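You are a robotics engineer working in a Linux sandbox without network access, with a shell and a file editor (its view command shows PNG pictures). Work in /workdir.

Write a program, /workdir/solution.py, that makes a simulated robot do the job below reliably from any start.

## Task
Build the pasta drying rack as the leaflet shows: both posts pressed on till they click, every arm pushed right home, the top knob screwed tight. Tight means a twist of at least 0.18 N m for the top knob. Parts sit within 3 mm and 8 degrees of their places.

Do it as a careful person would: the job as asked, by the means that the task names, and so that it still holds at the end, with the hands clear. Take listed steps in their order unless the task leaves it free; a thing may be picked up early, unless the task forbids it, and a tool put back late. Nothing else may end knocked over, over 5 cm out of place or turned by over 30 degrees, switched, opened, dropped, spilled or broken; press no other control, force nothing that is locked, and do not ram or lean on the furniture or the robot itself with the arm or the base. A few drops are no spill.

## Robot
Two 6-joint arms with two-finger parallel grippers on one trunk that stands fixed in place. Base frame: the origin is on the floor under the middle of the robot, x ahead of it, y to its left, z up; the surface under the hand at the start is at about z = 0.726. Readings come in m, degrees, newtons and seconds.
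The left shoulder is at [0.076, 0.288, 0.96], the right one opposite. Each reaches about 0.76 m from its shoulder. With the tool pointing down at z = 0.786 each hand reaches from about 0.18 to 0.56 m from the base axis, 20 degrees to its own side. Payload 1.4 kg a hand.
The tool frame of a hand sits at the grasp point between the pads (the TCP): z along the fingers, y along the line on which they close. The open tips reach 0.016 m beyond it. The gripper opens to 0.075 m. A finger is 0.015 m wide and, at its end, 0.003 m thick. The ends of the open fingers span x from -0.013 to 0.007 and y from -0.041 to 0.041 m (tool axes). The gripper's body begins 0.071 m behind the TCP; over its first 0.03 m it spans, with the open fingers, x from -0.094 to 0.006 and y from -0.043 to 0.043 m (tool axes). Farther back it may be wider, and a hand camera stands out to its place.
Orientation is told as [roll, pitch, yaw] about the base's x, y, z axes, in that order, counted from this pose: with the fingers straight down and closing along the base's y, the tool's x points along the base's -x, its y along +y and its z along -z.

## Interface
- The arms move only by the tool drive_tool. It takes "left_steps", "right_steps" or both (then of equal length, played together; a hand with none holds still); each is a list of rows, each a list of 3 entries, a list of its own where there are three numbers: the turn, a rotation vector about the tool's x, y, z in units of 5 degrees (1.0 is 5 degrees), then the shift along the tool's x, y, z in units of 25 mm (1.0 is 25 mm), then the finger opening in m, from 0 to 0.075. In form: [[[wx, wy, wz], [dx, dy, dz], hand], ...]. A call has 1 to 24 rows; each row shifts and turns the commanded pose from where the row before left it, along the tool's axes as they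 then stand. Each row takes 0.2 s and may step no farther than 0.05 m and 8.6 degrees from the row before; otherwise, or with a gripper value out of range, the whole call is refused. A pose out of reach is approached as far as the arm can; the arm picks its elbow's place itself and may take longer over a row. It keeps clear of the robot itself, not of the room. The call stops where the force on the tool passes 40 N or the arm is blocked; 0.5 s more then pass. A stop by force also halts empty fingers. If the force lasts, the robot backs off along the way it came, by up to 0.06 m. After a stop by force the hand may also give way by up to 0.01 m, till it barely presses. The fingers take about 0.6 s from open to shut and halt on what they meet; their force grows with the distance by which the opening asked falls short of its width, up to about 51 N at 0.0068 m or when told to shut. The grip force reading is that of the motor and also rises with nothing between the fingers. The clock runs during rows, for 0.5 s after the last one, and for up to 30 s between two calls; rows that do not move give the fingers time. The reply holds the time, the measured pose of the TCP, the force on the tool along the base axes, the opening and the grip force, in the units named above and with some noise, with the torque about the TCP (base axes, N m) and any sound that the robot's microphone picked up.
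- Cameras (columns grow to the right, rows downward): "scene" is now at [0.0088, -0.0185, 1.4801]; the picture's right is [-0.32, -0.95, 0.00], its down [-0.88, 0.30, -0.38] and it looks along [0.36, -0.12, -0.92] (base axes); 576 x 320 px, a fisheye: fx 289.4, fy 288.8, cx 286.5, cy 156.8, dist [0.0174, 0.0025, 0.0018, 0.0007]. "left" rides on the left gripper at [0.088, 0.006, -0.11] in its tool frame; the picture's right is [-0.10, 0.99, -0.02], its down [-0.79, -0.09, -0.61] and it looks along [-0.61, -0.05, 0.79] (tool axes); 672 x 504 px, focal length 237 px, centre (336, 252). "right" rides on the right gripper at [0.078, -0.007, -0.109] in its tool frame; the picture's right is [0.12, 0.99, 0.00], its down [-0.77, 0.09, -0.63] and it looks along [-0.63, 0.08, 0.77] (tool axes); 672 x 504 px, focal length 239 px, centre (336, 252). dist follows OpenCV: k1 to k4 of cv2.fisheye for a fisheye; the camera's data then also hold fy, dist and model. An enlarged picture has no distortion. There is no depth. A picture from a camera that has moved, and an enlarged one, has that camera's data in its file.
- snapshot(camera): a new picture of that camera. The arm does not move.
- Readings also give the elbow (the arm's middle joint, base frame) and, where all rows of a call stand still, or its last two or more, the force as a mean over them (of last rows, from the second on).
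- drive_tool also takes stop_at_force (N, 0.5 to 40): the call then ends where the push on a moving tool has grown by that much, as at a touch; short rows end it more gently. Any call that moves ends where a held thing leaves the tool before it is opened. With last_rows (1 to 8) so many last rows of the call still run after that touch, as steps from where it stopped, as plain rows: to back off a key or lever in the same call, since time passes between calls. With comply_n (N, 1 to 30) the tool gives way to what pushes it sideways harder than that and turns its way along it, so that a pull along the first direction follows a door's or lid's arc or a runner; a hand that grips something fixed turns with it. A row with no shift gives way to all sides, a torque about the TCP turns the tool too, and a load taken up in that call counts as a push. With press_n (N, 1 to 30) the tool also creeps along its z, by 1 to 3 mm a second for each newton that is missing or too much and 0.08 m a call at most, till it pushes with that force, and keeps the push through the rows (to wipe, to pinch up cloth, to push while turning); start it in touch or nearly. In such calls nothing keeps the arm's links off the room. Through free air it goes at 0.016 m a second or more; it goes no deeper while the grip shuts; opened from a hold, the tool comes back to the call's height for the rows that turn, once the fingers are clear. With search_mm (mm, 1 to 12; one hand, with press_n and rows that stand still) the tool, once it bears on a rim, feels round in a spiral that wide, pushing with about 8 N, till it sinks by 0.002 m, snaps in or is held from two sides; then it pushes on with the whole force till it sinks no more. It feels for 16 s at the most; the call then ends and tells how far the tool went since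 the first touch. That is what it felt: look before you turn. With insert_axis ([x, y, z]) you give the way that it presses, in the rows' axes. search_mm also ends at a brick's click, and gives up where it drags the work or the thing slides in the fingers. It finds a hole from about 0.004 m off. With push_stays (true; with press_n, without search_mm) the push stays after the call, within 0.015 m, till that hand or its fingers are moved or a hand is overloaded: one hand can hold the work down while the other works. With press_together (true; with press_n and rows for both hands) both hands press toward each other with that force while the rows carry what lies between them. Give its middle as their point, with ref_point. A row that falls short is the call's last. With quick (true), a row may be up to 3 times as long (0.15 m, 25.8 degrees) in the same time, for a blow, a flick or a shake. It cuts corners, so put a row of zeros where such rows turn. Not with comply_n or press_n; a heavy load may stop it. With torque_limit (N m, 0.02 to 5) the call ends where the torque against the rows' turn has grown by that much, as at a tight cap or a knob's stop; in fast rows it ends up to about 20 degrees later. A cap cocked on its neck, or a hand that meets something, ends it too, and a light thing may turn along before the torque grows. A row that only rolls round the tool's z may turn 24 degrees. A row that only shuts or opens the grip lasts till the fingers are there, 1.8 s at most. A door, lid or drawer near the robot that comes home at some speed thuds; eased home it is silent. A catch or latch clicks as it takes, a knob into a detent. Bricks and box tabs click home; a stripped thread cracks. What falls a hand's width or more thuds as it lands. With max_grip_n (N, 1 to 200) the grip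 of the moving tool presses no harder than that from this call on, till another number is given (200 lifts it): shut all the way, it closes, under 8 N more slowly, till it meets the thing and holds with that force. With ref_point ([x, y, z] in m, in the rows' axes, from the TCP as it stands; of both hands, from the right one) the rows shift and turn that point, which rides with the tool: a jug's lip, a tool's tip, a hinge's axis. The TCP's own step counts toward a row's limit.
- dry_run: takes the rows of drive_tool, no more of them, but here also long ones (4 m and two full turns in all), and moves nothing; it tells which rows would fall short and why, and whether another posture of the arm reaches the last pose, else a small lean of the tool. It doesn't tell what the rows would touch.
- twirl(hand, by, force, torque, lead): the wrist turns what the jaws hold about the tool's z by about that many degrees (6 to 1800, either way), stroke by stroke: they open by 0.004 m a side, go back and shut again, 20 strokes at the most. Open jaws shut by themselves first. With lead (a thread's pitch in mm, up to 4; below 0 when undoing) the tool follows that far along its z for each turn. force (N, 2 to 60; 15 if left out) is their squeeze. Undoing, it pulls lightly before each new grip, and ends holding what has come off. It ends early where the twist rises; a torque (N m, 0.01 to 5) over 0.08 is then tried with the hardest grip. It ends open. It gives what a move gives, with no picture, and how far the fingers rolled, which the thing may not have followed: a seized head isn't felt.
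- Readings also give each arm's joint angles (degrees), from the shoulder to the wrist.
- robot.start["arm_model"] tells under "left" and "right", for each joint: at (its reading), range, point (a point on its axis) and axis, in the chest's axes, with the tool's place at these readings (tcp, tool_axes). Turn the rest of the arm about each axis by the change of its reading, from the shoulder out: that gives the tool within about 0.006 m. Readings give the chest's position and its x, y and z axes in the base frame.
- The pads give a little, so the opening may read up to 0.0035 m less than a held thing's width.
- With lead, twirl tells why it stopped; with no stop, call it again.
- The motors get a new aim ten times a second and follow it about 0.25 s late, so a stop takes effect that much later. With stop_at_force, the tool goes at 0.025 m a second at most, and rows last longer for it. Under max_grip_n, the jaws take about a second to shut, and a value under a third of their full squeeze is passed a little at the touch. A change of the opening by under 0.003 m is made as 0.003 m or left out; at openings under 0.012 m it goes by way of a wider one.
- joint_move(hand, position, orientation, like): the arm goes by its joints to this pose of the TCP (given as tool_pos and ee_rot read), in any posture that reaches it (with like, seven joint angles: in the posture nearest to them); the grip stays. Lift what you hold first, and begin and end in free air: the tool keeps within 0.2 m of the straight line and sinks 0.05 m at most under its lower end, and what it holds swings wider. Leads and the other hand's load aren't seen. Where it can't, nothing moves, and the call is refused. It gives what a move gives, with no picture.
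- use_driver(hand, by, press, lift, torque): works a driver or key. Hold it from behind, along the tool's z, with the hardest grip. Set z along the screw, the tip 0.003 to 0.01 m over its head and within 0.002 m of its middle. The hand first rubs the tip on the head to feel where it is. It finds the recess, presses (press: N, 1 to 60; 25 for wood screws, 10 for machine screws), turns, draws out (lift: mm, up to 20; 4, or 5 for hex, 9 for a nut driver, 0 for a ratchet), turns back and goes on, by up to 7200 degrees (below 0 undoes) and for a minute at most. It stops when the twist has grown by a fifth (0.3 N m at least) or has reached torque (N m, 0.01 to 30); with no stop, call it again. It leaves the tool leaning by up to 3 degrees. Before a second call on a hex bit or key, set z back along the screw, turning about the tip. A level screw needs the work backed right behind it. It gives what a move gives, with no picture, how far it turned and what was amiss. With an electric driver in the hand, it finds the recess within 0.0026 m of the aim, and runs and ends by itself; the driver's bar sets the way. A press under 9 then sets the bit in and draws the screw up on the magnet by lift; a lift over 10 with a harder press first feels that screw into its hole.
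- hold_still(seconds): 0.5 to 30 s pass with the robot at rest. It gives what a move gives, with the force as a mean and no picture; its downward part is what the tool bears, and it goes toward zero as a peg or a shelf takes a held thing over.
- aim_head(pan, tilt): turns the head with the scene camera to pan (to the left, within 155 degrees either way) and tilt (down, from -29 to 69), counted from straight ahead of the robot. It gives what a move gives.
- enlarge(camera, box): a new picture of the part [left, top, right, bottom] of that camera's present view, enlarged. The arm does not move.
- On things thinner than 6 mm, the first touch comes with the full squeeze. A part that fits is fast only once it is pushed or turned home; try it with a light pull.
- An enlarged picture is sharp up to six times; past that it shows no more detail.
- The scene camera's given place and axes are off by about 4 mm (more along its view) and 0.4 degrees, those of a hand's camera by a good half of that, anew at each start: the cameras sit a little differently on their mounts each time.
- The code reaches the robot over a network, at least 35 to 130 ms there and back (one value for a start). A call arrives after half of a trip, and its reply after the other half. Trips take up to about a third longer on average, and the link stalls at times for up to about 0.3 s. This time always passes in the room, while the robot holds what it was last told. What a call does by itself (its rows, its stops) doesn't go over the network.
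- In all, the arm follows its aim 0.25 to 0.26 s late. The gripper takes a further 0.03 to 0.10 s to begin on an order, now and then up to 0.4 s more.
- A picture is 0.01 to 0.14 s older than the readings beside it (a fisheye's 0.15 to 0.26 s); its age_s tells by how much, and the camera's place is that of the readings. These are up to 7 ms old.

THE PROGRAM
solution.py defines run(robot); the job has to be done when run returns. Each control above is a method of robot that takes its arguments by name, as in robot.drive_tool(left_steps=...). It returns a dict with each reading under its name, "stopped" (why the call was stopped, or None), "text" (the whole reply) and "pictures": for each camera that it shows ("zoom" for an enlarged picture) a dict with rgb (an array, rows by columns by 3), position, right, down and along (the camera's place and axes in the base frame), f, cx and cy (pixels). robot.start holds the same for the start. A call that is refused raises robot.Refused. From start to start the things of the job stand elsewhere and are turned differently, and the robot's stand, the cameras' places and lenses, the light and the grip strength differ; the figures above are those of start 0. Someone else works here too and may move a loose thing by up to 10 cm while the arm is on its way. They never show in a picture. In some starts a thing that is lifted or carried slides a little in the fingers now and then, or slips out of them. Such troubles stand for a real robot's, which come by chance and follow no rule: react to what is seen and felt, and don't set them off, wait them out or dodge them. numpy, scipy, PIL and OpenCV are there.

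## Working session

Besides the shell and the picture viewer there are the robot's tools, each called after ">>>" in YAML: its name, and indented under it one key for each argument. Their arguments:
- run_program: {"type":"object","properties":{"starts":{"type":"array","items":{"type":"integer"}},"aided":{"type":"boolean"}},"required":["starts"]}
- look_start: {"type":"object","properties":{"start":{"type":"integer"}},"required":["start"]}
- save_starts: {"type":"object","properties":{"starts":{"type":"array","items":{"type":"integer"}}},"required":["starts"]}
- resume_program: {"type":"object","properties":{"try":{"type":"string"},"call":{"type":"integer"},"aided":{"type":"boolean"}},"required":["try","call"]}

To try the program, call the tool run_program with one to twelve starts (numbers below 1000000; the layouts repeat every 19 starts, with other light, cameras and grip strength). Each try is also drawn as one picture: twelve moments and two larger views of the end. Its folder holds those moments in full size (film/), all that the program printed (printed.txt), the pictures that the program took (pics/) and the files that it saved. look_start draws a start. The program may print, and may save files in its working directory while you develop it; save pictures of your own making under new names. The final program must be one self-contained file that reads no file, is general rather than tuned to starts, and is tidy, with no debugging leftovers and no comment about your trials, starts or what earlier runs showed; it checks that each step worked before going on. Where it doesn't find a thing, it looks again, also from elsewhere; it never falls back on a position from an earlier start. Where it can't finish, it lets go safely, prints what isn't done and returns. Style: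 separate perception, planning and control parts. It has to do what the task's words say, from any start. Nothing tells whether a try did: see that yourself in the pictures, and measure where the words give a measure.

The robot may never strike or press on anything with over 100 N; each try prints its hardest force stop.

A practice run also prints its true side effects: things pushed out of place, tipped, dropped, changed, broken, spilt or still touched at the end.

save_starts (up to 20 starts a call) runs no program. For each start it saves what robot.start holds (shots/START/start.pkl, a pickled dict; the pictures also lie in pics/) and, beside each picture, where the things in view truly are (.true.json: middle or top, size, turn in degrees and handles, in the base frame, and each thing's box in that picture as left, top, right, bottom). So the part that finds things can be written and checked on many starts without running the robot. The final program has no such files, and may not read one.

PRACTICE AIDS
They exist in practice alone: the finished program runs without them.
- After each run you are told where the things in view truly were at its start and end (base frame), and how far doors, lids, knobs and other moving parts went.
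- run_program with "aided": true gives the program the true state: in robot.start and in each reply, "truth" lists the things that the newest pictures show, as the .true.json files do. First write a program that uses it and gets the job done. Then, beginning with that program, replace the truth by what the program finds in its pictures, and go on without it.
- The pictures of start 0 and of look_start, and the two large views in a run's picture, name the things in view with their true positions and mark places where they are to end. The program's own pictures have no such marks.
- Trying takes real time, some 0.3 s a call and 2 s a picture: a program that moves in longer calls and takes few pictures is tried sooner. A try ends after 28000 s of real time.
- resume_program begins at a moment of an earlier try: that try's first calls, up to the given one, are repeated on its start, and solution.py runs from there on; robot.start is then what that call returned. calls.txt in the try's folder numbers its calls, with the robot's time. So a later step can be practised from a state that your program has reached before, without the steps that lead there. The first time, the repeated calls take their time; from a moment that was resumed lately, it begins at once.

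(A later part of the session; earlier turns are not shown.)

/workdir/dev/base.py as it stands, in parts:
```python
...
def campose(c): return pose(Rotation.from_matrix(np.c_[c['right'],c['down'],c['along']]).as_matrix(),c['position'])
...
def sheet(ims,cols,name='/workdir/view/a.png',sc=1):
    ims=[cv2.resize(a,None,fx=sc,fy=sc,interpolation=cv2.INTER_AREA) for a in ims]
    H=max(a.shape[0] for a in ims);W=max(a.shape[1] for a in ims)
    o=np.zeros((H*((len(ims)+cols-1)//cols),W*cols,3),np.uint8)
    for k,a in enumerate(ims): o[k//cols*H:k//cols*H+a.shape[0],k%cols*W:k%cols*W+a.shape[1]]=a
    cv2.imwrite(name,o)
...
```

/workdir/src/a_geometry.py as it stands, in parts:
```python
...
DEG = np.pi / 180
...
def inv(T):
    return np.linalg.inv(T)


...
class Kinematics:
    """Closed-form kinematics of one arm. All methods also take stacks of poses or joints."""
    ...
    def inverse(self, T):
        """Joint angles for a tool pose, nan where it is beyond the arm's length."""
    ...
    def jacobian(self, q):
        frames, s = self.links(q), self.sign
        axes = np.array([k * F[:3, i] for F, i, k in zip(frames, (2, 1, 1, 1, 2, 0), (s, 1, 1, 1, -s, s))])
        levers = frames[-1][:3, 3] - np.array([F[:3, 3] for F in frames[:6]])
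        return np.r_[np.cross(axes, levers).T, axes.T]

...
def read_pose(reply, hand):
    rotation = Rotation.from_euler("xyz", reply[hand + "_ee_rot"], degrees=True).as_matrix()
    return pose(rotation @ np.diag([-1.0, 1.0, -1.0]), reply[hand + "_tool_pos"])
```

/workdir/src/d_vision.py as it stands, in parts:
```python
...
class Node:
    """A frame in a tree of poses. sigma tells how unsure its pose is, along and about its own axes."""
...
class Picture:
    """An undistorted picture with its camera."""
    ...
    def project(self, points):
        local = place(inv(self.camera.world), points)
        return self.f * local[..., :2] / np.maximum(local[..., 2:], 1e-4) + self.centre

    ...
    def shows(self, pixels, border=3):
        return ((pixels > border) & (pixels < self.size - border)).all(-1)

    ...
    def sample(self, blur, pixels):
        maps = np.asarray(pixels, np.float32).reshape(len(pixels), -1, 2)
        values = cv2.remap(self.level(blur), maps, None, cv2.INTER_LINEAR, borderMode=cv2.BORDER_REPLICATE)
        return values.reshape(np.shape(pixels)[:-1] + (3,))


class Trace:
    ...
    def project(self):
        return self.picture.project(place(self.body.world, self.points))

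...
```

View /workdir/start0/pics/000_scene.png

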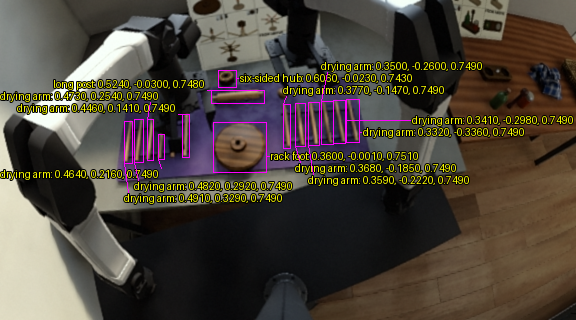

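```bash
cd /workdir && cat dev/t.py dev/mz.py; ls runs/004_start1/pics runs/005_start1/pics; cat shots/1/pics/000_scene.true.json | head -c 2500; cat runs/010_start1/calls.txt | head -20
```

```text
def run(robot):
    K={h:Kinematics(h,robot.start['chest position']) for h in HANDS}
    cmd={};log=[];grip={h:0.075 for h in HANDS};last=[robot.start]
    def go(h,qs,tag):
        rows=[]
        for q in qs:
            T=K[h].forward(q);g=gap(inv(cmd[h])@T);cmd[h]=T
            rows.append([list(g[3:]/DEG/5),list(g[:3]/0.025),grip[h]])
        for i in range(0,len(rows),24):
            r=last[0]=robot.drive_tool(**{h+'_steps':rows[i:i+24]})
            if r['stopped'] or 'short' in r['text']: print([k+str(v) for k,v in r.items() if 'reach' in k],r['stopped']);pickle.dump(log,open('log.pkl','wb'));raise SystemExit
        log.append((tag,h,np.array(qs[-1]),r));return K[h].inverse(read_pose(r,h))
    def path(h,q1):
        q0=K[h].inverse(cmd[h]);n=2
        while True:
            qs=np.linspace(q0,q1,n+1);T=K[h].forward(qs);D=inv(T[:-1])@T[1:]
            if norm(D[:,:3,3]).max()<0.04 and norm(rot_log(D)).max()<8*DEG: return list(qs[1:])+[q1,q1]
            n+=1
    for h,y in(('left',0.36),('right',-0.45)):
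        r=robot.joint_move(hand=h,position=[0.28,y,0.97],orientation=[0,0,0]);cmd[h]=TP([0.28,y,0.97])
    robot.aim_head(pan=10,tilt=50)
    c=robot.snapshot(camera='scene')['pictures']['scene']
    h='left';rng=np.random.default_rng(0)
    def pic(name,box):log.append(('pic',name,last[0],robot.enlarge(camera=name,box=[int(x) for x in box])['pictures']['zoom']))
    for ax in (1,0):
        best=None
        for i in range(6000):
            p=np.array([rng.uniform(.35,.5),rng.uniform(-.1,.15),rng.uniform(0.95,1.1)]);v=unit(p-c['position'])*rng.choice([-1,1]);z=unit(np.cross(v,rng.normal(size=3)))
            T=frame(z,v if ax==0 else np.cross(v,z),p)@shift(0.02,0,0.06);m=K[h].margin(K[h].inverse(T))
            if best is None or m>best[0]:best=(m,T)
        print(best[0]/DEG);go(h,path(h,K[h].inverse(best[1])),'mv')
        u,v=proj(c,place(best[1],[-.02,0,-.1]))[0];pic('scene',[u-85,v-85,u+85,v+85])
        u,v=proj(c,place(best[1],[-.03,0,-.035]))[0];pic('scene',[u-45,v-45,u+45,v+45])
    q=K[h].inverse(TP([0.45,0.1,0.95],[0,-40,-20]));go(h,path(h,q),'mv')
    for g in (0.075,0.04,0.0):
        grip[h]=g;go(h,[q]*6,'g');pic('left',[216,180,456,360])
    F=np.array([[.3,.3],[1.25,.7],[1.0,.75],[.65,.6],[.7,.75],[.6,.55]])*DEG
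    pickle.dump(log,open('log.pkl','wb'))
    for mode in ('ff','dither','slow'):
      for k in range(7):
        T=TP([0.38,0.12,0.93]+rng.normal(size=3)*0.006,np.array([0,-20,-40])+rng.normal(size=3)*2);qt=K[h].inverse(T);qm=go(h,path(h,qt),'mv');E=[]
        for it in range(4 if mode=='ff' else 2):
            e=qt-qm
            if mode=='ff': qc=qt+np.where(e>0,F[:,1],-F[:,0])*(abs(e)>0.07*DEG);qm=go(h,[qc]*3,mode)
            elif mode=='dither': qm=go(h,[qt+(F[:,1]-F[:,0])/2+(-1)**i*a*F.mean(1)*[1,1,-1,1,1,1] for i,a in enumerate(np.linspace(2.2,0.6,22))]+[qt+(F[:,1]-F[:,0])/2],mode)
            else: qm=go(h,[qt-F[:,0]-1*DEG]*3+list(np.linspace(qt+F[:,1]-1*DEG,qt+F[:,1],6))+[qt+F[:,1]]*2+[qt],mode)
            E.append((K[h].forward(qm)[:3,3]-T[:3,3])/MM)
        print(mode,norm(np.array(E)).round(1),E[-1].round(1),((qm-qt)/DEG).round(2))
    pickle.dump(log,open('log.pkl','wb'))
import cv2,glob,numpy as np,sys
# usage: mz.py run pattern cols [scale] [from] [to]
run=sorted(glob.glob(f'/workdir/runs/{sys.argv[1]}*'))[-1]
f=sorted(glob.glob(f'{run}/{sys.argv[2]}'),key=lambda s:(len(s.split('/')[-1].split('_')[0]),s));c=int(sys.argv[3]);sc=float(sys.argv[4]) if len(sys.argv)>4 else 1
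if len(sys.argv)>5: f=f[int(sys.argv[5]):int(sys.argv[6]) if len(sys.argv)>6 else None]
i=[cv2.resize(cv2.imread(x),None,fx=sc,fy=sc,interpolation=cv2.INTER_AREA) for x in f]
H=max(a.shape[0] for a in i);W=max(a.shape[1] for a in i)
o=np.zeros((H*((len(i)+c-1)//c),W*c,3),np.uint8)
for k,a in enumerate(i):
    cv2.putText(a,f[k].split('/')[-1][:-4],(3,14),0,0.45,(0,255,255),1)
    o[k//c*H:k//c*H+a.shape[0],k%c*W:k%c*W+a.shape[1]]=a
cv2.imwrite('/workdir/view/a.png',o);print(len(f),o.shape)
runs/004_start1/pics:
000_left.json
000_left.png
000_right.json
000_right.png
000_scene.json
000_scene.png
064_scene.json
064_scene.png
065_zoom.json
065_zoom.png
066_zoom.json
066_zoom.png
067_zoom.json
067_zoom.png
068_zoom.json
068_zoom.png

runs/005_start1/pics:
000_left.json
000_left.png
000_right.json
000_right.png
000_scene.json
000_scene.png
003_right.json
003_right.png
004_zoom.json
004_zoom.png
007_right.json
007_right.png
008_zoom.json
008_zoom.png
011_right.json
011_right.png
012_zoom.json
012_zoom.png
016_right.json
016_right.png
017_zoom.json
017_zoom.png
018_zoom.json
018_zoom.png
019_zoom.json
019_zoom.png
020_zoom.json
020_zoom.png
021_zoom.json
021_zoom.png
022_zoom.json
022_zoom.png
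027_left.json
027_left.png
028_zoom.json
028_zoom.png
{"time_s": 0.0, "things": [{"name": "rack foot", "centre": [0.348, -0.105, 0.759], "size": [0.149, 0.149, 0.032], "yaw": 73.0, "tilt": 0, "foot_top_z": [0.743, 0.775], "box": [229, 174, 286, 227]}, {"name": "six-sided hub", "centre": [0.53, -0.269, 0.751], "size": [0.052, 0.06, 0.024], "yaw": -111.0, "tilt": 10, "foot_top_z": [0.733, 0.769], "box": [271, 119, 290, 136]}, {"name": "drying arm", "centre": [0.398, -0.022, 0.757], "size": [0.14, 0.011, 0.011], "yaw": 163.0, "tilt": 0, "foot_top_z": [0.752, 0.763], "box": [218, 174, 228, 222]}, {"name": "drying arm", "centre": [0.409, 0.016, 0.757], "size": [0.14, 0.011, 0.011], "yaw": 163.0, "tilt": 0, "foot_top_z": [0.752, 0.763], "box": [204, 177, 213, 225]}, {"name": "drying arm", "centre": [0.421, 0.053, 0.757], "size": [0.14, 0.011, 0.011], "yaw": 163.0, "tilt": 0, "foot_top_z": [0.752, 0.763], "box": [190, 179, 198, 227]}, {"name": "drying arm", "centre": [0.432, 0.091, 0.757], "size": [0.14, 0.011, 0.011], "yaw": -16.0, "tilt": 0, "foot_top_z": [0.752, 0.763], "box": [177, 181, 185, 230]}, {"name": "drying arm", "centre": [0.443, 0.129, 0.757], "size": [0.14, 0.011, 0.011], "yaw": 163.0, "tilt": 0, "foot_top_z": [0.752, 0.763], "box": [165, 184, 171, 232]}, {"name": "drying arm", "centre": [0.454, 0.166, 0.757], "size": [0.14, 0.011, 0.011], "yaw": 163.0, "tilt": 0, "foot_top_z": [0.752, 0.763], "box": [152, 187, 159, 234]}, {"name": "six-sided hub", "centre": [0.42, -0.497, 0.755], "size": [0.052, 0.06, 0.024], "yaw": -42.0, "tilt": 0, "foot_top_z": [0.743, 0.767], "box": [358, 114, 372, 133]}, {"name": "drying arm", "centre": [0.313, -0.308, 0.757], "size": [0.14, 0.011, 0.011], "yaw": 163.0, "tilt": 0, "foot_top_z": [0.752, 0.763], "box": [321, 154, 339, 199]},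 {"name": "drying arm", "centre": [0.302, -0.346, 0.757], "size": [0.14, 0.011, 0.011], "yaw": 163.0, "tilt": 0, "foot_top_z": [0.752, 0.763], "box": [335, 151, 353, 196]}, {"name": "drying arm", "centre": [0.296, -0.37, 0.757], "size": [0.14, 0.011, 0.011], "yaw": 163.0, "tilt": 0, "foot_top_z": [0.752, 0.763], "box": [343, 149, 361, 193]}, {"name": "drying arm", "centre": [0.279, -0.421, 0.757], "size": [0.14, 0.011, 0.011], "yaw": 163.0, "tilt": 0, "foot_top_z": [0.752, 0.763], "box": [360, 146, 379, 189]}, {"name": "drying arm", "centre": [0.268, -0.459, 0.757], "size": [0.14, 0.011, 0.011], "yaw": -16.0, "tilt": 0, "foot_top_z": [0.752, 0.763], "box": [372, 143, 392, 186]}, {"name": "drying arm", "centre": [0.257, -0.496, 0.757], "size": [1 0.9 s joint_move
2 1.8 s joint_move
3 3.3 s aim_head
4 3.4 s snapshot
5 9.4 s drive_tool
6 9.4 s enlarge
7 9.5 s enlarge
8 13.7 s drive_tool
9 13.7 s enlarge
10 13.8 s enlarge
11 17.8 s drive_tool
12 19.5 s drive_tool
13 19.6 s enlarge
14 21.6 s drive_tool
15 21.6 s enlarge
16 23.6 s drive_tool
17 23.6 s enlarge
18 25.4 s drive_tool
19 26.6 s drive_tool
20 27.8 s drive_tool
```

```bash
cd /workdir && python dev/mz.py 004 'pics/*zoom.png' 2 1 && cp view/a.png view/b.png && python dev/mz.py 005 'pics/*zoom.png' 4 0.55
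```

```text
4 (1152, 1152, 3)
10 (831, 1480, 3)
```

View /workdir/view/b.png

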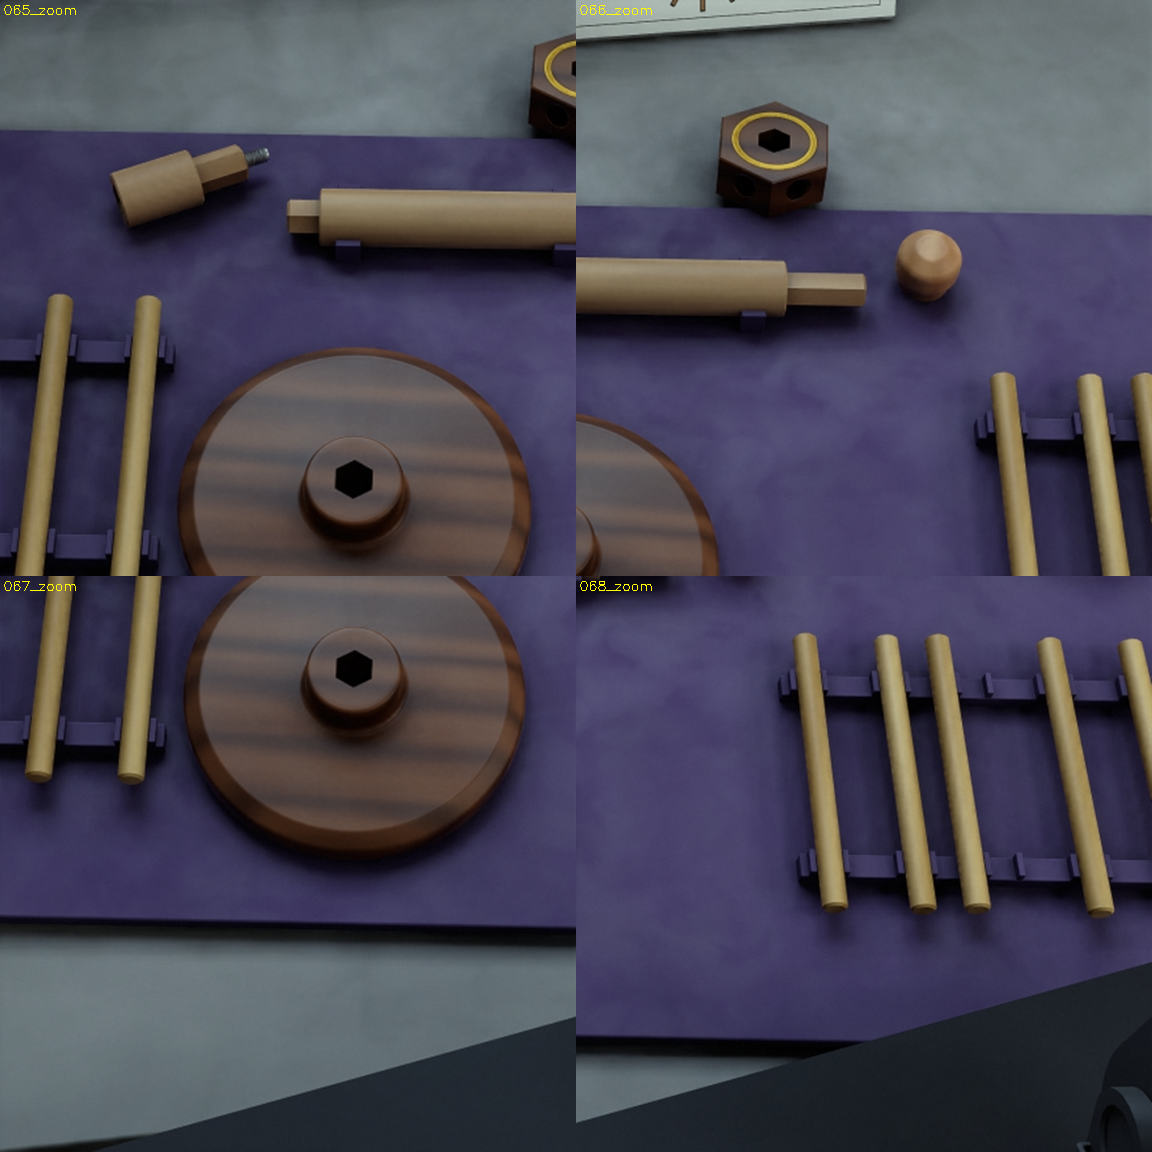

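View /workdir/view/a.png

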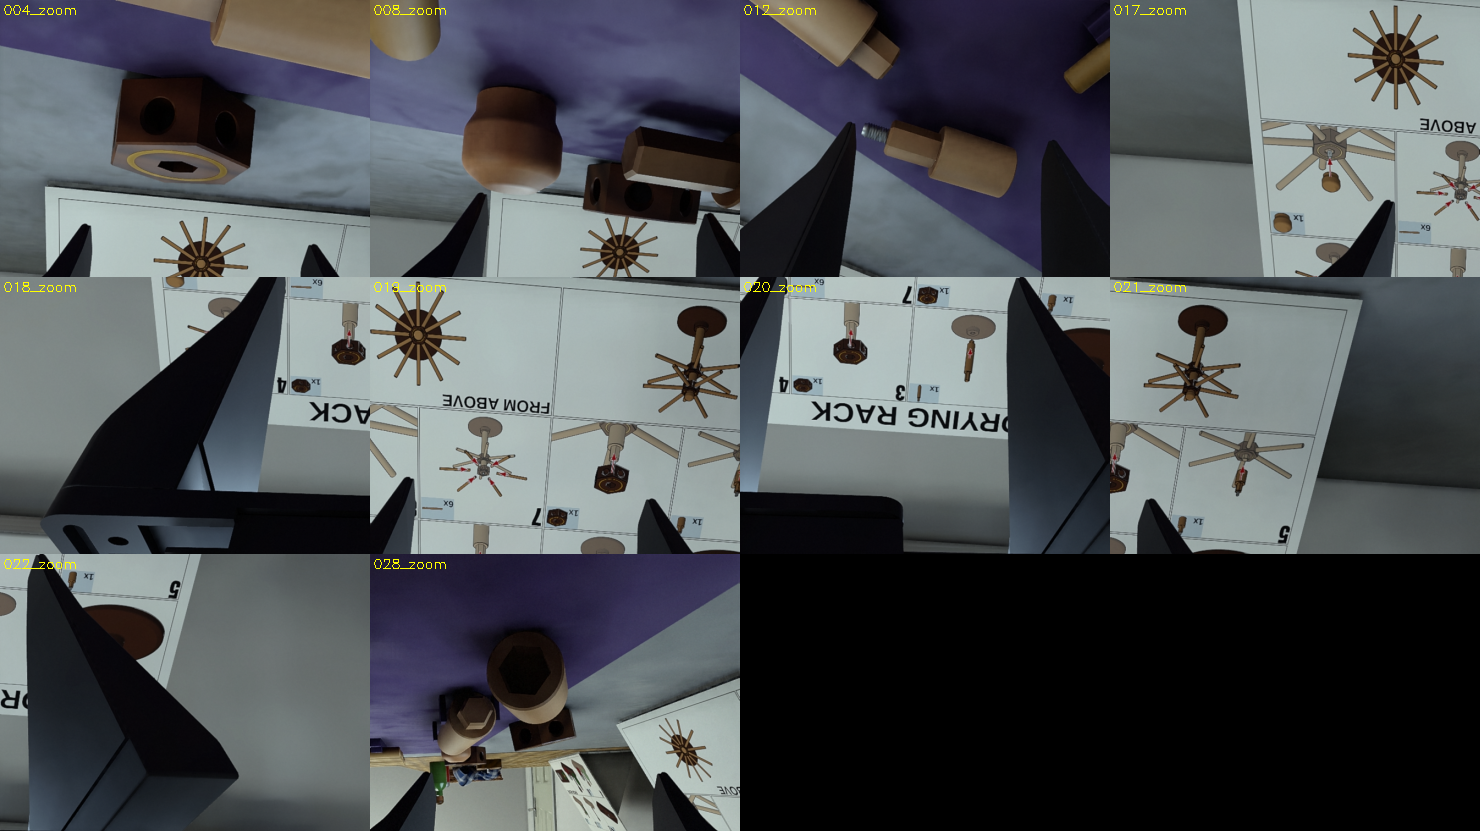

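```bash
cd /workdir && cat > dev/k2.py <<'EOF'
for f in ('src/a_geometry.py','dev/base.py'): exec(open(f).read())
L=pickle.load(open('runs/010_start1/log.pkl','rb'))
L6=pickle.load(open('runs/006_start1/log.pkl','rb'))[:143]
print([ (l[0],l[1],type(l[2])) for l in L6[:4]])
print(L[0][3]['text'])
E=[];T=[];Q=[]
for l in L+L6:
    if l[0]=='pic' or not isinstance(l[2],np.ndarray): continue
    h=l[1];r=l[3];K=Kinematics(h,r['chest position']);q=K.inverse(read_pose(r,h))
    qc=l[2] if l[2].shape==(6,) else K.inverse(l[2])
    J=K.jacobian(q);E.append(qc-q);T.append(J.T@np.r_[r[h+'_force'],r[h+'_ft_torque']]);Q.append(q)
E=np.array(E);T=np.array(T);print(len(E))
for j in range(6):
    A=np.c_[E[:,j],np.ones(len(E))];c=np.linalg.lstsq(A,T[:,j],rcond=None)[0];print(j+1,c,(A@c-T[:,j]).std(),(A@c-T[:,j]).std()/abs(c[0])/DEG,np.percentile(E[:,j],[2,98])/DEG)
EOF
python dev/k2.py
```

```text
[('jm', 'left', <class 'numpy.ndarray'>), ('jm', 'right', <class 'numpy.ndarray'>), ('mv', 'left', <class 'numpy.ndarray'>), ('step', 'left', <class 'numpy.ndarray'>)]
time_s: 9.4
left_tool_pos: [0.4296, -0.1516, 1.1031]
left_ee_rot: [-107.9, -43.4, 12.1]
left_force: [-7.5, 4.8, 1.0]
left_mean force: [-7.24, 4.52, 0.32]
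left_ft_torque: [0.01, 0.03, 0.06]
left_width: 0.075
left_grip_force: 0.0
left_joint angles: [35.1, 39.7, 0.0, 86.0, -57.6, 36.8, 62.9]
left_elbow: [0.214, 0.191, 1.163]
right_tool_pos: [0.2795, -0.449, 0.975]
right_ee_rot: [-0.2, -0.5, -0.4]
right_force: [-1.2, 1.3, 1.0]
right_mean force: [-1.08, 0.95, 1.01]
right_ft_torque: [0.05, 0.06, -0.06]
right_width: 0.075
right_grip_force: 0.0
right_joint angles: [-29.6, 6.1, 0.0, 99.1, 74.2, 89.9, -29.1]
right_elbow: [0.1022, -0.324, 1.2221]
left joints allow a turn about the tool's z of: [170.0, -50.0]
chest position: [-0.0, 0.0, 0.9601]
chest axes: [[1.0, 0.0, 0.0], [0.0, 1.0, 0.0], [0.0, 0.0, 1.0]]
head pan, tilt: [10.0, 50.0]
186
1 [-27.438  -0.073] 0.34680676292147117 0.7242105366595776 [-0.507  0.521]
2 [-1.399  0.112] 0.7158727371839468 29.320577452424953 [-1.447  1.589]
3 [-73.142   0.009] 0.7562261282390419 0.5923933102785218 [-1.864  1.208]
4 [27.351  0.081] 0.8510542196187943 1.7828319707840385 [-1.138  1.362]
5 [1.765 0.019] 0.1715047360221194 5.568526722294753 [-1.271  1.174]
6 [-5.827 -0.004] 0.09301907132379468 0.9146398557124048 [-0.998  0.855]
```

```bash
cd /workdir && cat >> dev/k2.py <<'EOF'
A=[];B=[]
for l in L+L6:
    if l[0]=='pic' or not isinstance(l[2],np.ndarray): continue
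    h=l[1];r=l[3];K=Kinematics(h,r['chest position']);q=K.inverse(read_pose(r,h))
    qc=l[2] if l[2].shape==(6,) else K.inverse(l[2])
    J=K.jacobian(q);A.append(inv(J).T*(qc-q));B.append(np.r_[r.get(h+'_mean force',r[h+'_force']),r[h+'_ft_torque']])
A=np.array(A);B=np.array(B)
for s in (slice(0,3),slice(3,6)):
    a=A[:,s].reshape(-1,6);b=B[:,s].ravel();c=np.linalg.lstsq(a,b,rcond=None)[0];print(c,(a@c-b).std(),b.std())
EOF
python dev/k2.py | tail -2
```

```text
[-24.113 -34.716 -29.97    2.938  -8.971  -0.661] 0.9744114916474436 2.5728934778064865
[ 5.884 -0.339  0.455 -2.753 -4.255 -2.93 ] 0.03247631025328985 0.05915202708091454
```

```bash
cd /workdir && cat >> dev/k2.py <<'EOF'
Js=[]
for l in L+L6:
    if l[0]=='pic' or not isinstance(l[2],np.ndarray): continue
    h=l[1];r=l[3];K=Kinematics(h,r['chest position']);q=K.inverse(read_pose(r,h));Js.append(K.jacobian(q))
Js=np.array(Js)
def pred(p):
    tau=-E*p[:6];Lm=np.diag(np.r_[[p[6]**2]*3,[p[7]**2]*3])
    return np.linalg.solve(Js@Js.transpose(0,2,1)+Lm,(Js@tau[:,:,None]))[:,:,0]
for p0 in ([80,80,80,10,10,10,.05,.05],[80,80,80,40,10,10,.01,1]):
    s=least_squares(lambda p:((pred(p)-B)/np.r_[.4,.4,.4,.03,.03,.03]).ravel(),p0,loss='soft_l1')
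    print(s.x,(pred(s.x)-B).std(0))
EOF
python dev/k2.py | tail -2
```

```text
[   47.258    32.889   140.199   -16.377   -25.582   -58.445    -0.194 11151.432] [1.963 1.385 0.883 0.061 0.058 0.058]
[ 50.581  44.26  155.911  14.034  30.92   40.11   -0.253  -2.357] [1.978 1.471 0.821 0.036 0.043 0.035]
```

```bash
cd /workdir && cat >> dev/k2.py <<'EOF'
print('----')
for i in list(range(72,150,3)): print((E[i]/DEG).round(2),B[i].round(2),T[i].round(2))
EOF
python dev/k2.py | sed -n '/----/,$p'
```

```text
----
[-0.06  0.31  0.27  0.11  0.14  0.11] [ 0.4   1.   -0.2  -0.04 -0.06 -0.03] [-0.37  0.    0.02 -0.04  0.16 -0.08]
[-0.15  0.16  0.55 -0.04 -0.06 -0.1 ] [-1.3   1.1  -0.8  -0.05 -0.02  0.02] [-0.14  0.3   0.68  0.4   0.03  0.03]
[ 0.06  0.26  0.29 -0.26  0.13  0.23] [-0.7   0.    0.6  -0.01  0.02 -0.01] [ 0.13 -0.17  0.02  0.14 -0.08  0.02]
[ 0.19  0.26  0.5  -0.3   0.06  0.2 ] [-0.3   1.1   0.   -0.05 -0.01 -0.01] [-0.29 -0.01  0.19  0.16  0.1  -0.03]
[-0.41  1.02  0.43 -1.05  0.09 -2.51] [ 1.2  -1.    2.5   0.09  0.02 -0.08] [-0.12 -0.52 -0.85 -0.21  0.03  0.04]
[ 0.14  0.32  1.19 -0.28  0.81  0.35] [ 0.81  0.03  2.15  0.01  0.1  -0.08] [-0.09 -0.67 -0.82 -0.18  0.02 -0.08]
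[0.19 0.51 0.97 0.37 0.56 0.35] [ 0.48  0.69  1.53 -0.06 -0.04 -0.06] [-0.01 -0.47 -0.49 -0.16 -0.01 -0.05]
[0.23 0.89 0.79 0.77 0.94 0.61] [ 0.39  0.34  2.29 -0.09 -0.03 -0.07] [-0.32 -0.44 -0.29 -0.    0.13 -0.1 ]
[0.38 0.72 1.02 0.56 0.71 0.64] [ 0.28  1.07  2.1  -0.08  0.01 -0.08] [-0.03 -0.6  -0.5  -0.03 -0.02 -0.07]
[0.15 0.59 0.97 0.52 0.83 0.58] [ 0.67  0.72  1.95 -0.06 -0.02  0.  ] [-0.54 -0.59 -0.96 -0.46  0.27 -0.05]
[-0.15  0.11  0.48 -0.32 -0.08 -0.36] [-0.15  0.23  0.94 -0.02  0.01 -0.01] [ 0.19 -0.22 -0.13  0.05 -0.12  0.02]
[-0.42 -0.33  0.05 -0.57 -0.78 -0.76] [-0.65 -0.81  0.09  0.07  0.04  0.07] [ 0.36  0.22  0.51  0.35 -0.18  0.1 ]
[-0.32 -0.73 -0.36 -0.82 -0.64 -0.7 ] [-0.93 -0.6  -1.87  0.08  0.05  0.04] [ 0.38  0.66  0.89  0.38 -0.19  0.07]
[-0.16 -1.12 -0.85 -0.42 -0.47 -0.28] [ 0.03 -0.7  -2.36  0.08  0.05  0.04] [ 0.14  0.5   0.05 -0.25 -0.04  0.06]
[-0.1  -1.26 -1.12 -0.86 -0.42 -0.27] [-0.91 -0.58 -3.26  0.07  0.04  0.09] [ 0.1   0.97  1.08  0.32 -0.04  0.09]
[-0.26 -1.25 -1.15 -0.63 -0.51 -0.34] [ 0.01 -0.95 -3.22  0.07  0.03  0.08] [-0.02  0.95  0.73  0.04  0.04  0.07]
[-0.17 -1.43 -0.88 -0.72 -0.57 -0.57] [-0.92 -0.56 -3.27  0.09  0.04  0.05] [ 0.23  1.08  1.22  0.41 -0.06  0.05]
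[-0.23 -1.15 -1.05 -0.77 -0.64 -0.67] [-0.55 -1.15 -2.91  0.07  0.02  0.1 ] [ 0.19  1.19  1.1   0.22 -0.04  0.1 ]
[ 0.01 -0.74 -0.65  0.21  0.19  0.31] [ 0.91 -0.59 -1.16  0.03  0.01 -0.02] [ 0.06  0.36 -0.24 -0.43 -0.   -0.02]
[ 0.33 -0.31 -0.19  0.69  0.69  0.61] [ 0.29  0.65 -0.54 -0.07 -0.04 -0.05] [-0.54  0.3   0.18 -0.09  0.23 -0.1 ]
[0.47 0.11 0.28 0.67 1.   0.54] [ 0.64  0.9   0.46 -0.05  0.01 -0.07] [-0.2  -0.2  -0.37 -0.21  0.06 -0.08]
[0.47 0.6  0.63 0.92 0.94 0.52] [ 2.08  0.33  1.64 -0.04 -0.01 -0.04] [-0.46 -0.87 -1.53 -0.78  0.21 -0.07]
[0.14 0.7  0.8  0.45 0.46 0.4 ] [ 0.14  1.28  1.72 -0.06 -0.01 -0.07] [-0.1  -0.46 -0.41 -0.07  0.03 -0.07]
[0.51 0.84 0.66 0.61 0.72 0.67] [ 0.06  0.86  2.14 -0.08 -0.05 -0.07] [-0.14 -0.74 -0.56 -0.04  0.06 -0.08]
[ 0.4  -0.92  0.92  1.09 -0.77 -0.61] [ 3.46 -1.27  2.45  0.02 -0.06  0.11] [-0.88 -0.57 -1.78 -1.12  0.41 -0.18]
[ 0.22  0.74 -1.09  0.79  0.92  0.67] [-1.08  5.42 -0.22 -0.12  0.08 -0.06] [-0.66  0.59  1.97  1.17  0.17 -0.21]
```

```bash
cd /workdir && cat dev/c1.py dev/c2.py dev/g1.py; cat runs/005_start1/pics/003_right.json; echo; cat runs/005_start1/pics/004_zoom.json; echo; cat runs/004_start1/pics/064_scene.json; echo; cat runs/004_start1/pics/065_zoom.json; python - <<'EOF'
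import pickle
s=pickle.load(open('/workdir/shots/1/start.pkl','rb'));print(list(s));print({k:list(v) for k,v in s['pictures'].items()})
EOF
```

```text
exec(open('dev/parts0.py').read())
s=0.995;P=parts(s,D);B=truth_bodies(1,P,s,None)
log=pickle.load(open('runs/006_start1/log.pkl','rb'))[:144]
K={h:Kinematics(h,[0,0,0.96]) for h in HANDS}
out=[];ims=[]
for i,(tag,h,q,c) in enumerate(log):
    if tag!='pic':continue
    T=read_pose(log[i-1][3],h);best=None
    for a in (-5,-2.5,0,2.5,5):
        tool=Node(campose(c)@turn(2,a*DEG)@inv(campose(c))@T,sigma=spread(5,2.5));p=Picture(c,Node(inv(T)@campose(c),tool))
        Fit([p],B).run(tolerances=(3,));f=Fit([p],B,free={tool:spread(4,1)}).run()
        if best is None or f.support()[0]>best.support()[0]:best=f
    Tt=best.pictures[0].camera.parent.local;qm=K[h].inverse(T)
    prev=[l for l in log[:i-1] if l[1]==h][-1][2]
    out.append((h,qm,Tt,best.support()[0],np.sign(q-prev)))
    if len(out)%6==0: ims.append(draw(best,best.pictures[0]))
    print(h[0],'%.2f'%best.support()[0],' '.join('%4.0f'%x for x in qm/DEG),'|',' '.join('%5.1f'%x for x in gap(inv(T)@Tt)/spread(1,1)),'|',' '.join('%5.1f'%x for x in (K[h].inverse(Tt)-qm)/DEG))
pickle.dump(out,open('dev/cal1.pkl','wb'))
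sheet(ims[:6],3,sc=0.7)
exec(open('dev/parts0.py').read())
K=Kinematics('left',[0,0,0.96]);O=[o for o in pickle.load(open('dev/cal1.pkl','rb')) if o[0]=='left' and o[3]>0.7]
def grav(q):
    F=K.links(q);J=K.jacobian(q);com=F[-1][:3,:3]@np.array([-0.035,0,-0.1])
    return J.T@np.r_[-Z,np.cross(com,-Z)]
def feats(q,d,mode):
    T=K.forward(q);J=K.jacobian(q);A=np.zeros((6,6));A[:3,:3]=A[3:,3:]=T[:3,:3].T;J=A@J*DEG;g=grav(q)
    cols=[J,np.diag(spread(2,0.25))]
    if 'g' in mode: cols.append(J[:,3:]*np.tanh(g[3:]/[0.01,0.005,0.001]))
    if 'f' in mode: cols.append(J[:,1:]*g[1:]/[0.4,0.3,0.15,0.07,0.01])
    if 'd' in mode: cols.append(J*d)
    return np.hstack(cols)
for mode in ('','g','f','gf','gd','gfd'):
    W=1/spread(1,0.2)
    A=np.vstack([feats(o[1],o[4],mode)*W[:,None] for o in O]);b=np.concatenate([gap(inv(K.forward(o[1]))@o[2])*W for o in O])
    R=np.eye(A.shape[1]);R[5,5]=0.1
    x=np.linalg.solve(A.T@A+R,A.T@b);r=((b-A@x).reshape(-1,6)/W/spread(1,1))
    print(mode,r.std(0).round(2),'off',x[:6].round(2),'cam',(x[6:12]*[2,2,2,.25,.25,.25]).round(2),x[12:].round(2))
exec(open('dev/parts0.py').read())
import glob
log=[l for l in pickle.load(open(sorted(glob.glob('runs/010*/log.pkl'))[-1],'rb')) if l[0]=='pic']
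def plane(l,ax,off,ur,zr,k):
    T=read_pose(l[2],'left');K=Kinematics('left',[0,0,.96])
    if l[1]=='scene':T=K.forward(K.inverse(T)+np.array([-0.21,0.12,0.48,-0.26,-0.73,-3.43])*DEG)
    u,z=np.meshgrid(np.arange(*ur,1/k),np.arange(*zr,1/k));P=np.zeros(u.shape+(3,));P[...,1-ax]=u;P[...,ax]=off;P[...,2]=z
    m=(proj(l[3],place(T,P.reshape(-1,3)*MM))-.5).reshape(u.shape+(2,)).astype(np.float32)
    im=(255*(cv2.remap(l[3]['rgb'][:,:,::-1].copy(),m,None,cv2.INTER_CUBIC)/255.)**0.55).astype(np.uint8);o=im.copy();st=20 if k<3 else 10
    for x in range(ur[0],ur[1],st): cv2.line(o,(int((x-ur[0])*k),0),(int((x-ur[0])*k),2000),(0,255,255) if x else (0,0,255));cv2.putText(im,str(x),(int((x-ur[0])*k),10),0,0.35,(0,255,0))
    for x in range(zr[0],zr[1],st): cv2.line(o,(0,int((x-zr[0])*k)),(2000,int((x-zr[0])*k)),(0,255,255) if x else (0,0,255));cv2.putText(im,str(x),(0,int((x-zr[0])*k)),0,0.35,(0,255,0))
    return cv2.addWeighted(im,.8,o,.2,0)
sheet([plane(log[0],1,0,(-140,140),(-260,40),2),plane(log[2],0,-30,(-140,140),(-260,40),2),log[4][3]['rgb'][:,60:620,::-1],plane(log[4],1,37.5,(-90,20),(-90,30),5),plane(log[4],1,-37.5,(-90,20),(-90,30),5),plane(log[3],0,-10,(-60,60),(-90,30),4.6)],3)
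{"position": [0.3703, -0.2454, 0.8416], "right": [0.0596, 0.9965, -0.0583], "down": [0.1932, 0.0458, 0.9801], "along": [0.9793, -0.0697, -0.1898], "f": 245.4, "cx": 336.0, "cy": 252.0, "age_s": 0.038}
{"position": [0.3727, -0.245, 0.8415], "right": [0.0623, 0.9964, -0.0566], "down": [0.1805, 0.0446, 0.9825], "along": [0.9816, -0.0715, -0.177], "f": 773.0, "cx": 376.9, "cy": 513.5, "age_s": 0.042}
{"position": [0.0189, -0.0174, 1.4884], "right": [-0.2584, -0.966, 0.0], "down": [-0.8369, 0.2238, -0.4996], "along": [0.4826, -0.1291, -0.8663], "f": 306.2, "cx": 296.7, "cy": 160.8, "fy": 305.5, "dist": [0.0032, -0.0128, 0.0017, 0.001], "model": "fisheye", "age_s": 0.2}
{"position": [0.0189, -0.0174, 1.4884], "right": [-0.2583, -0.9661, 0.0], "down": [-0.8369, 0.2238, -0.4996], "along": [0.4826, -0.1291, -0.8663], "f": 1918.5, "cx": 363.2, "cy": 325.5, "age_s": 0.204}['stopped', 'text', 'time_s', 'left_tool_pos', 'left_ee_rot', 'left_force', 'left_ft_torque', 'left_width', 'left_grip_force', 'left_joint angles', 'left_elbow', 'right_tool_pos', 'right_ee_rot', 'right_force', 'right_ft_torque', 'right_width', 'right_grip_force', 'right_joint angles', 'right_elbow', 'chest position', 'chest axes', 'head pan, tilt', 'pictures', 'arm_model']
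{'scene': ['position', 'right', 'down', 'along', 'f', 'cx', 'cy', 'fy', 'dist', 'model', 'age_s', 'rgb'], 'right': ['position', 'right', 'down', 'along', 'f', 'cx', 'cy', 'age_s', 'rgb'], 'left': ['position', 'right', 'down', 'along', 'f', 'cx', 'cy', 'age_s', 'rgb']}
```

```bash
cd /workdir && python - <<'EOF'
for f in ('src/a_geometry.py','dev/base.py'): exec(open(f).read())
import glob
ims=[]
for s in (0,4,9,13,15,17):
    L=pickle.load(open(glob.glob(f'runs/00[78]_start{s}/log.pkl')[0],'rb'));ims.append(L[1]['rgb'][100:480,:,::-1])
sheet(ims,3,sc=0.9)
L=pickle.load(open('runs/010_start1/log.pkl','rb'));P=[l for l in L if l[0]=='pic']
sheet([(255*(p[3]['rgb'][:,:,::-1]/255)**.55).astype(np.uint8) for p in P],4,'view/b.png',0.6)
EOF
```

```text
(no output)
```

View /workdir/view/a.png

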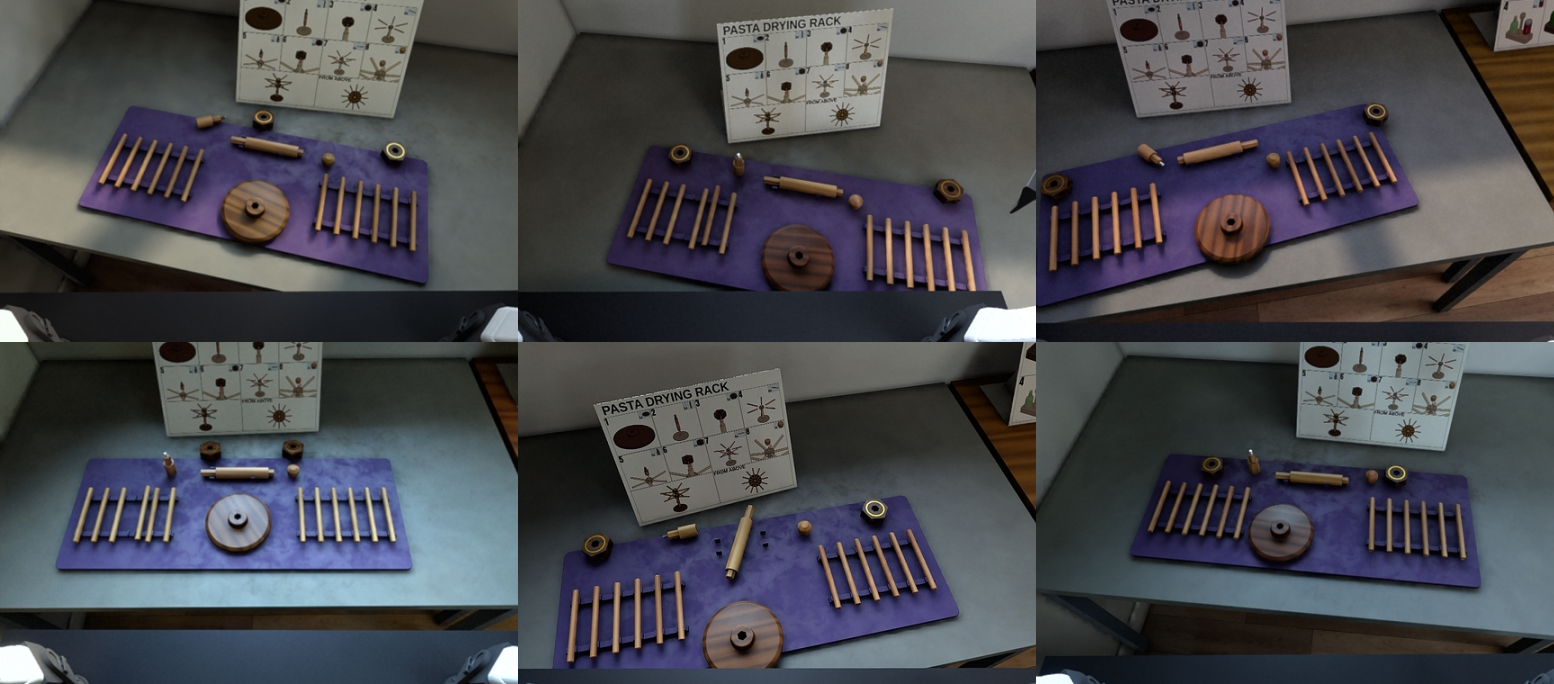

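View /workdir/view/b.png

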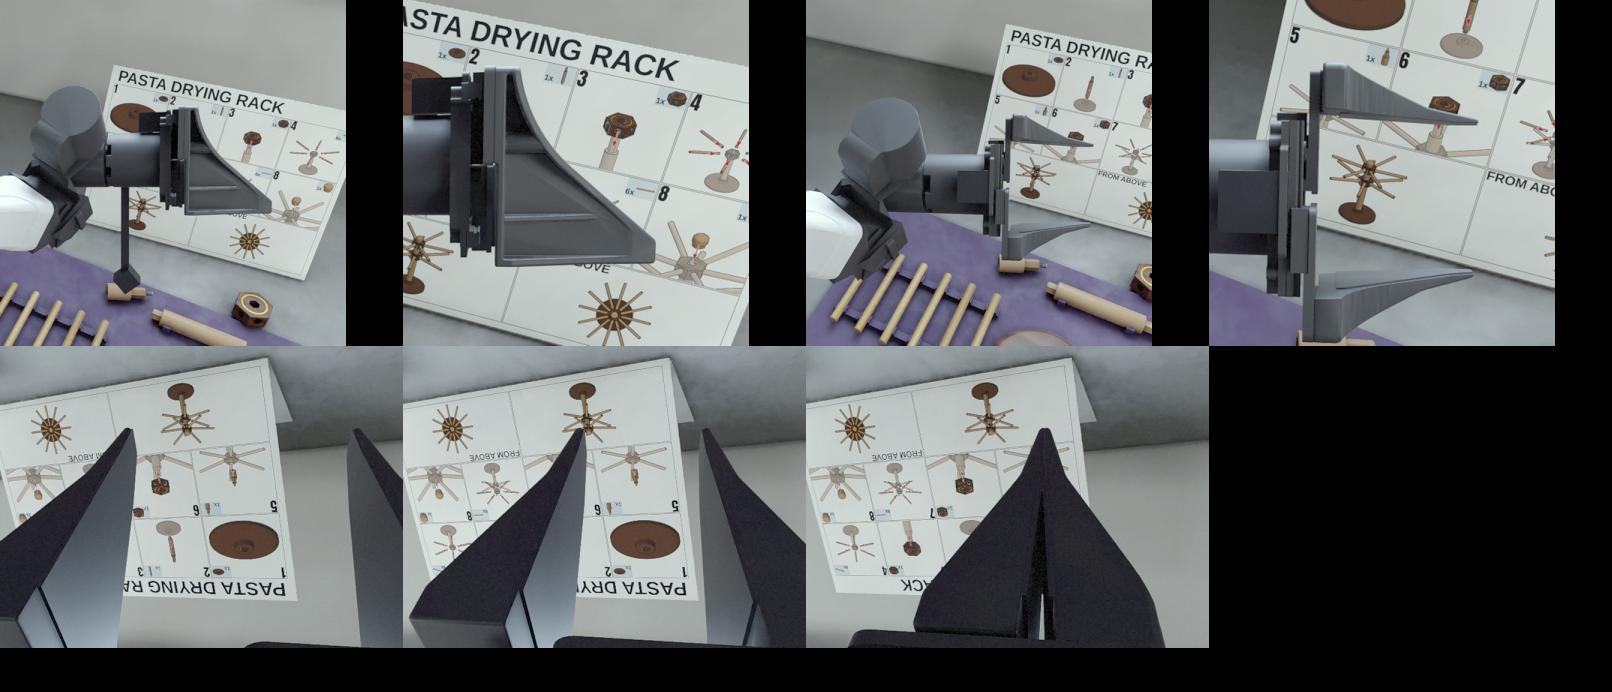

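```bash
cd /workdir && cat > dev/s0.py <<'EOF'
exec(open('dev/parts0.py').read())
import glob
ims=[]
for s in (0,9,17,6):
    L=pickle.load(open(glob.glob(f'runs/00[78]_start{s}/log.pkl')[0],'rb'))
    ps=[Picture(c,Node(campose(c))) for c in L[2:]]
    x,y=np.meshgrid(np.arange(0.85,0.1,-.0025),np.arange(.65,-.65,-.0025),indexing='ij');G=np.stack([x,y,x*0+.748],-1)
    tot=np.zeros(x.shape+(3,));n=np.zeros(x.shape+(1,))+1e-9
    for p in ps:
        u=p.project(G);w=p.shows(u,0)[...,None];tot+=w*p.sample(1.0,u);n+=w
    c=tot/n
    for a in ((c[...,0]-3.3)*110,128+c[...,1]*150,128+(c[...,1]/2+c[...,2])*220): ims.append(cv2.cvtColor(np.clip(a,0,255).astype(np.uint8),cv2.COLOR_GRAY2BGR))
sheet(ims,3)
EOF
python dev/s0.py
```

```text
(no output)
```

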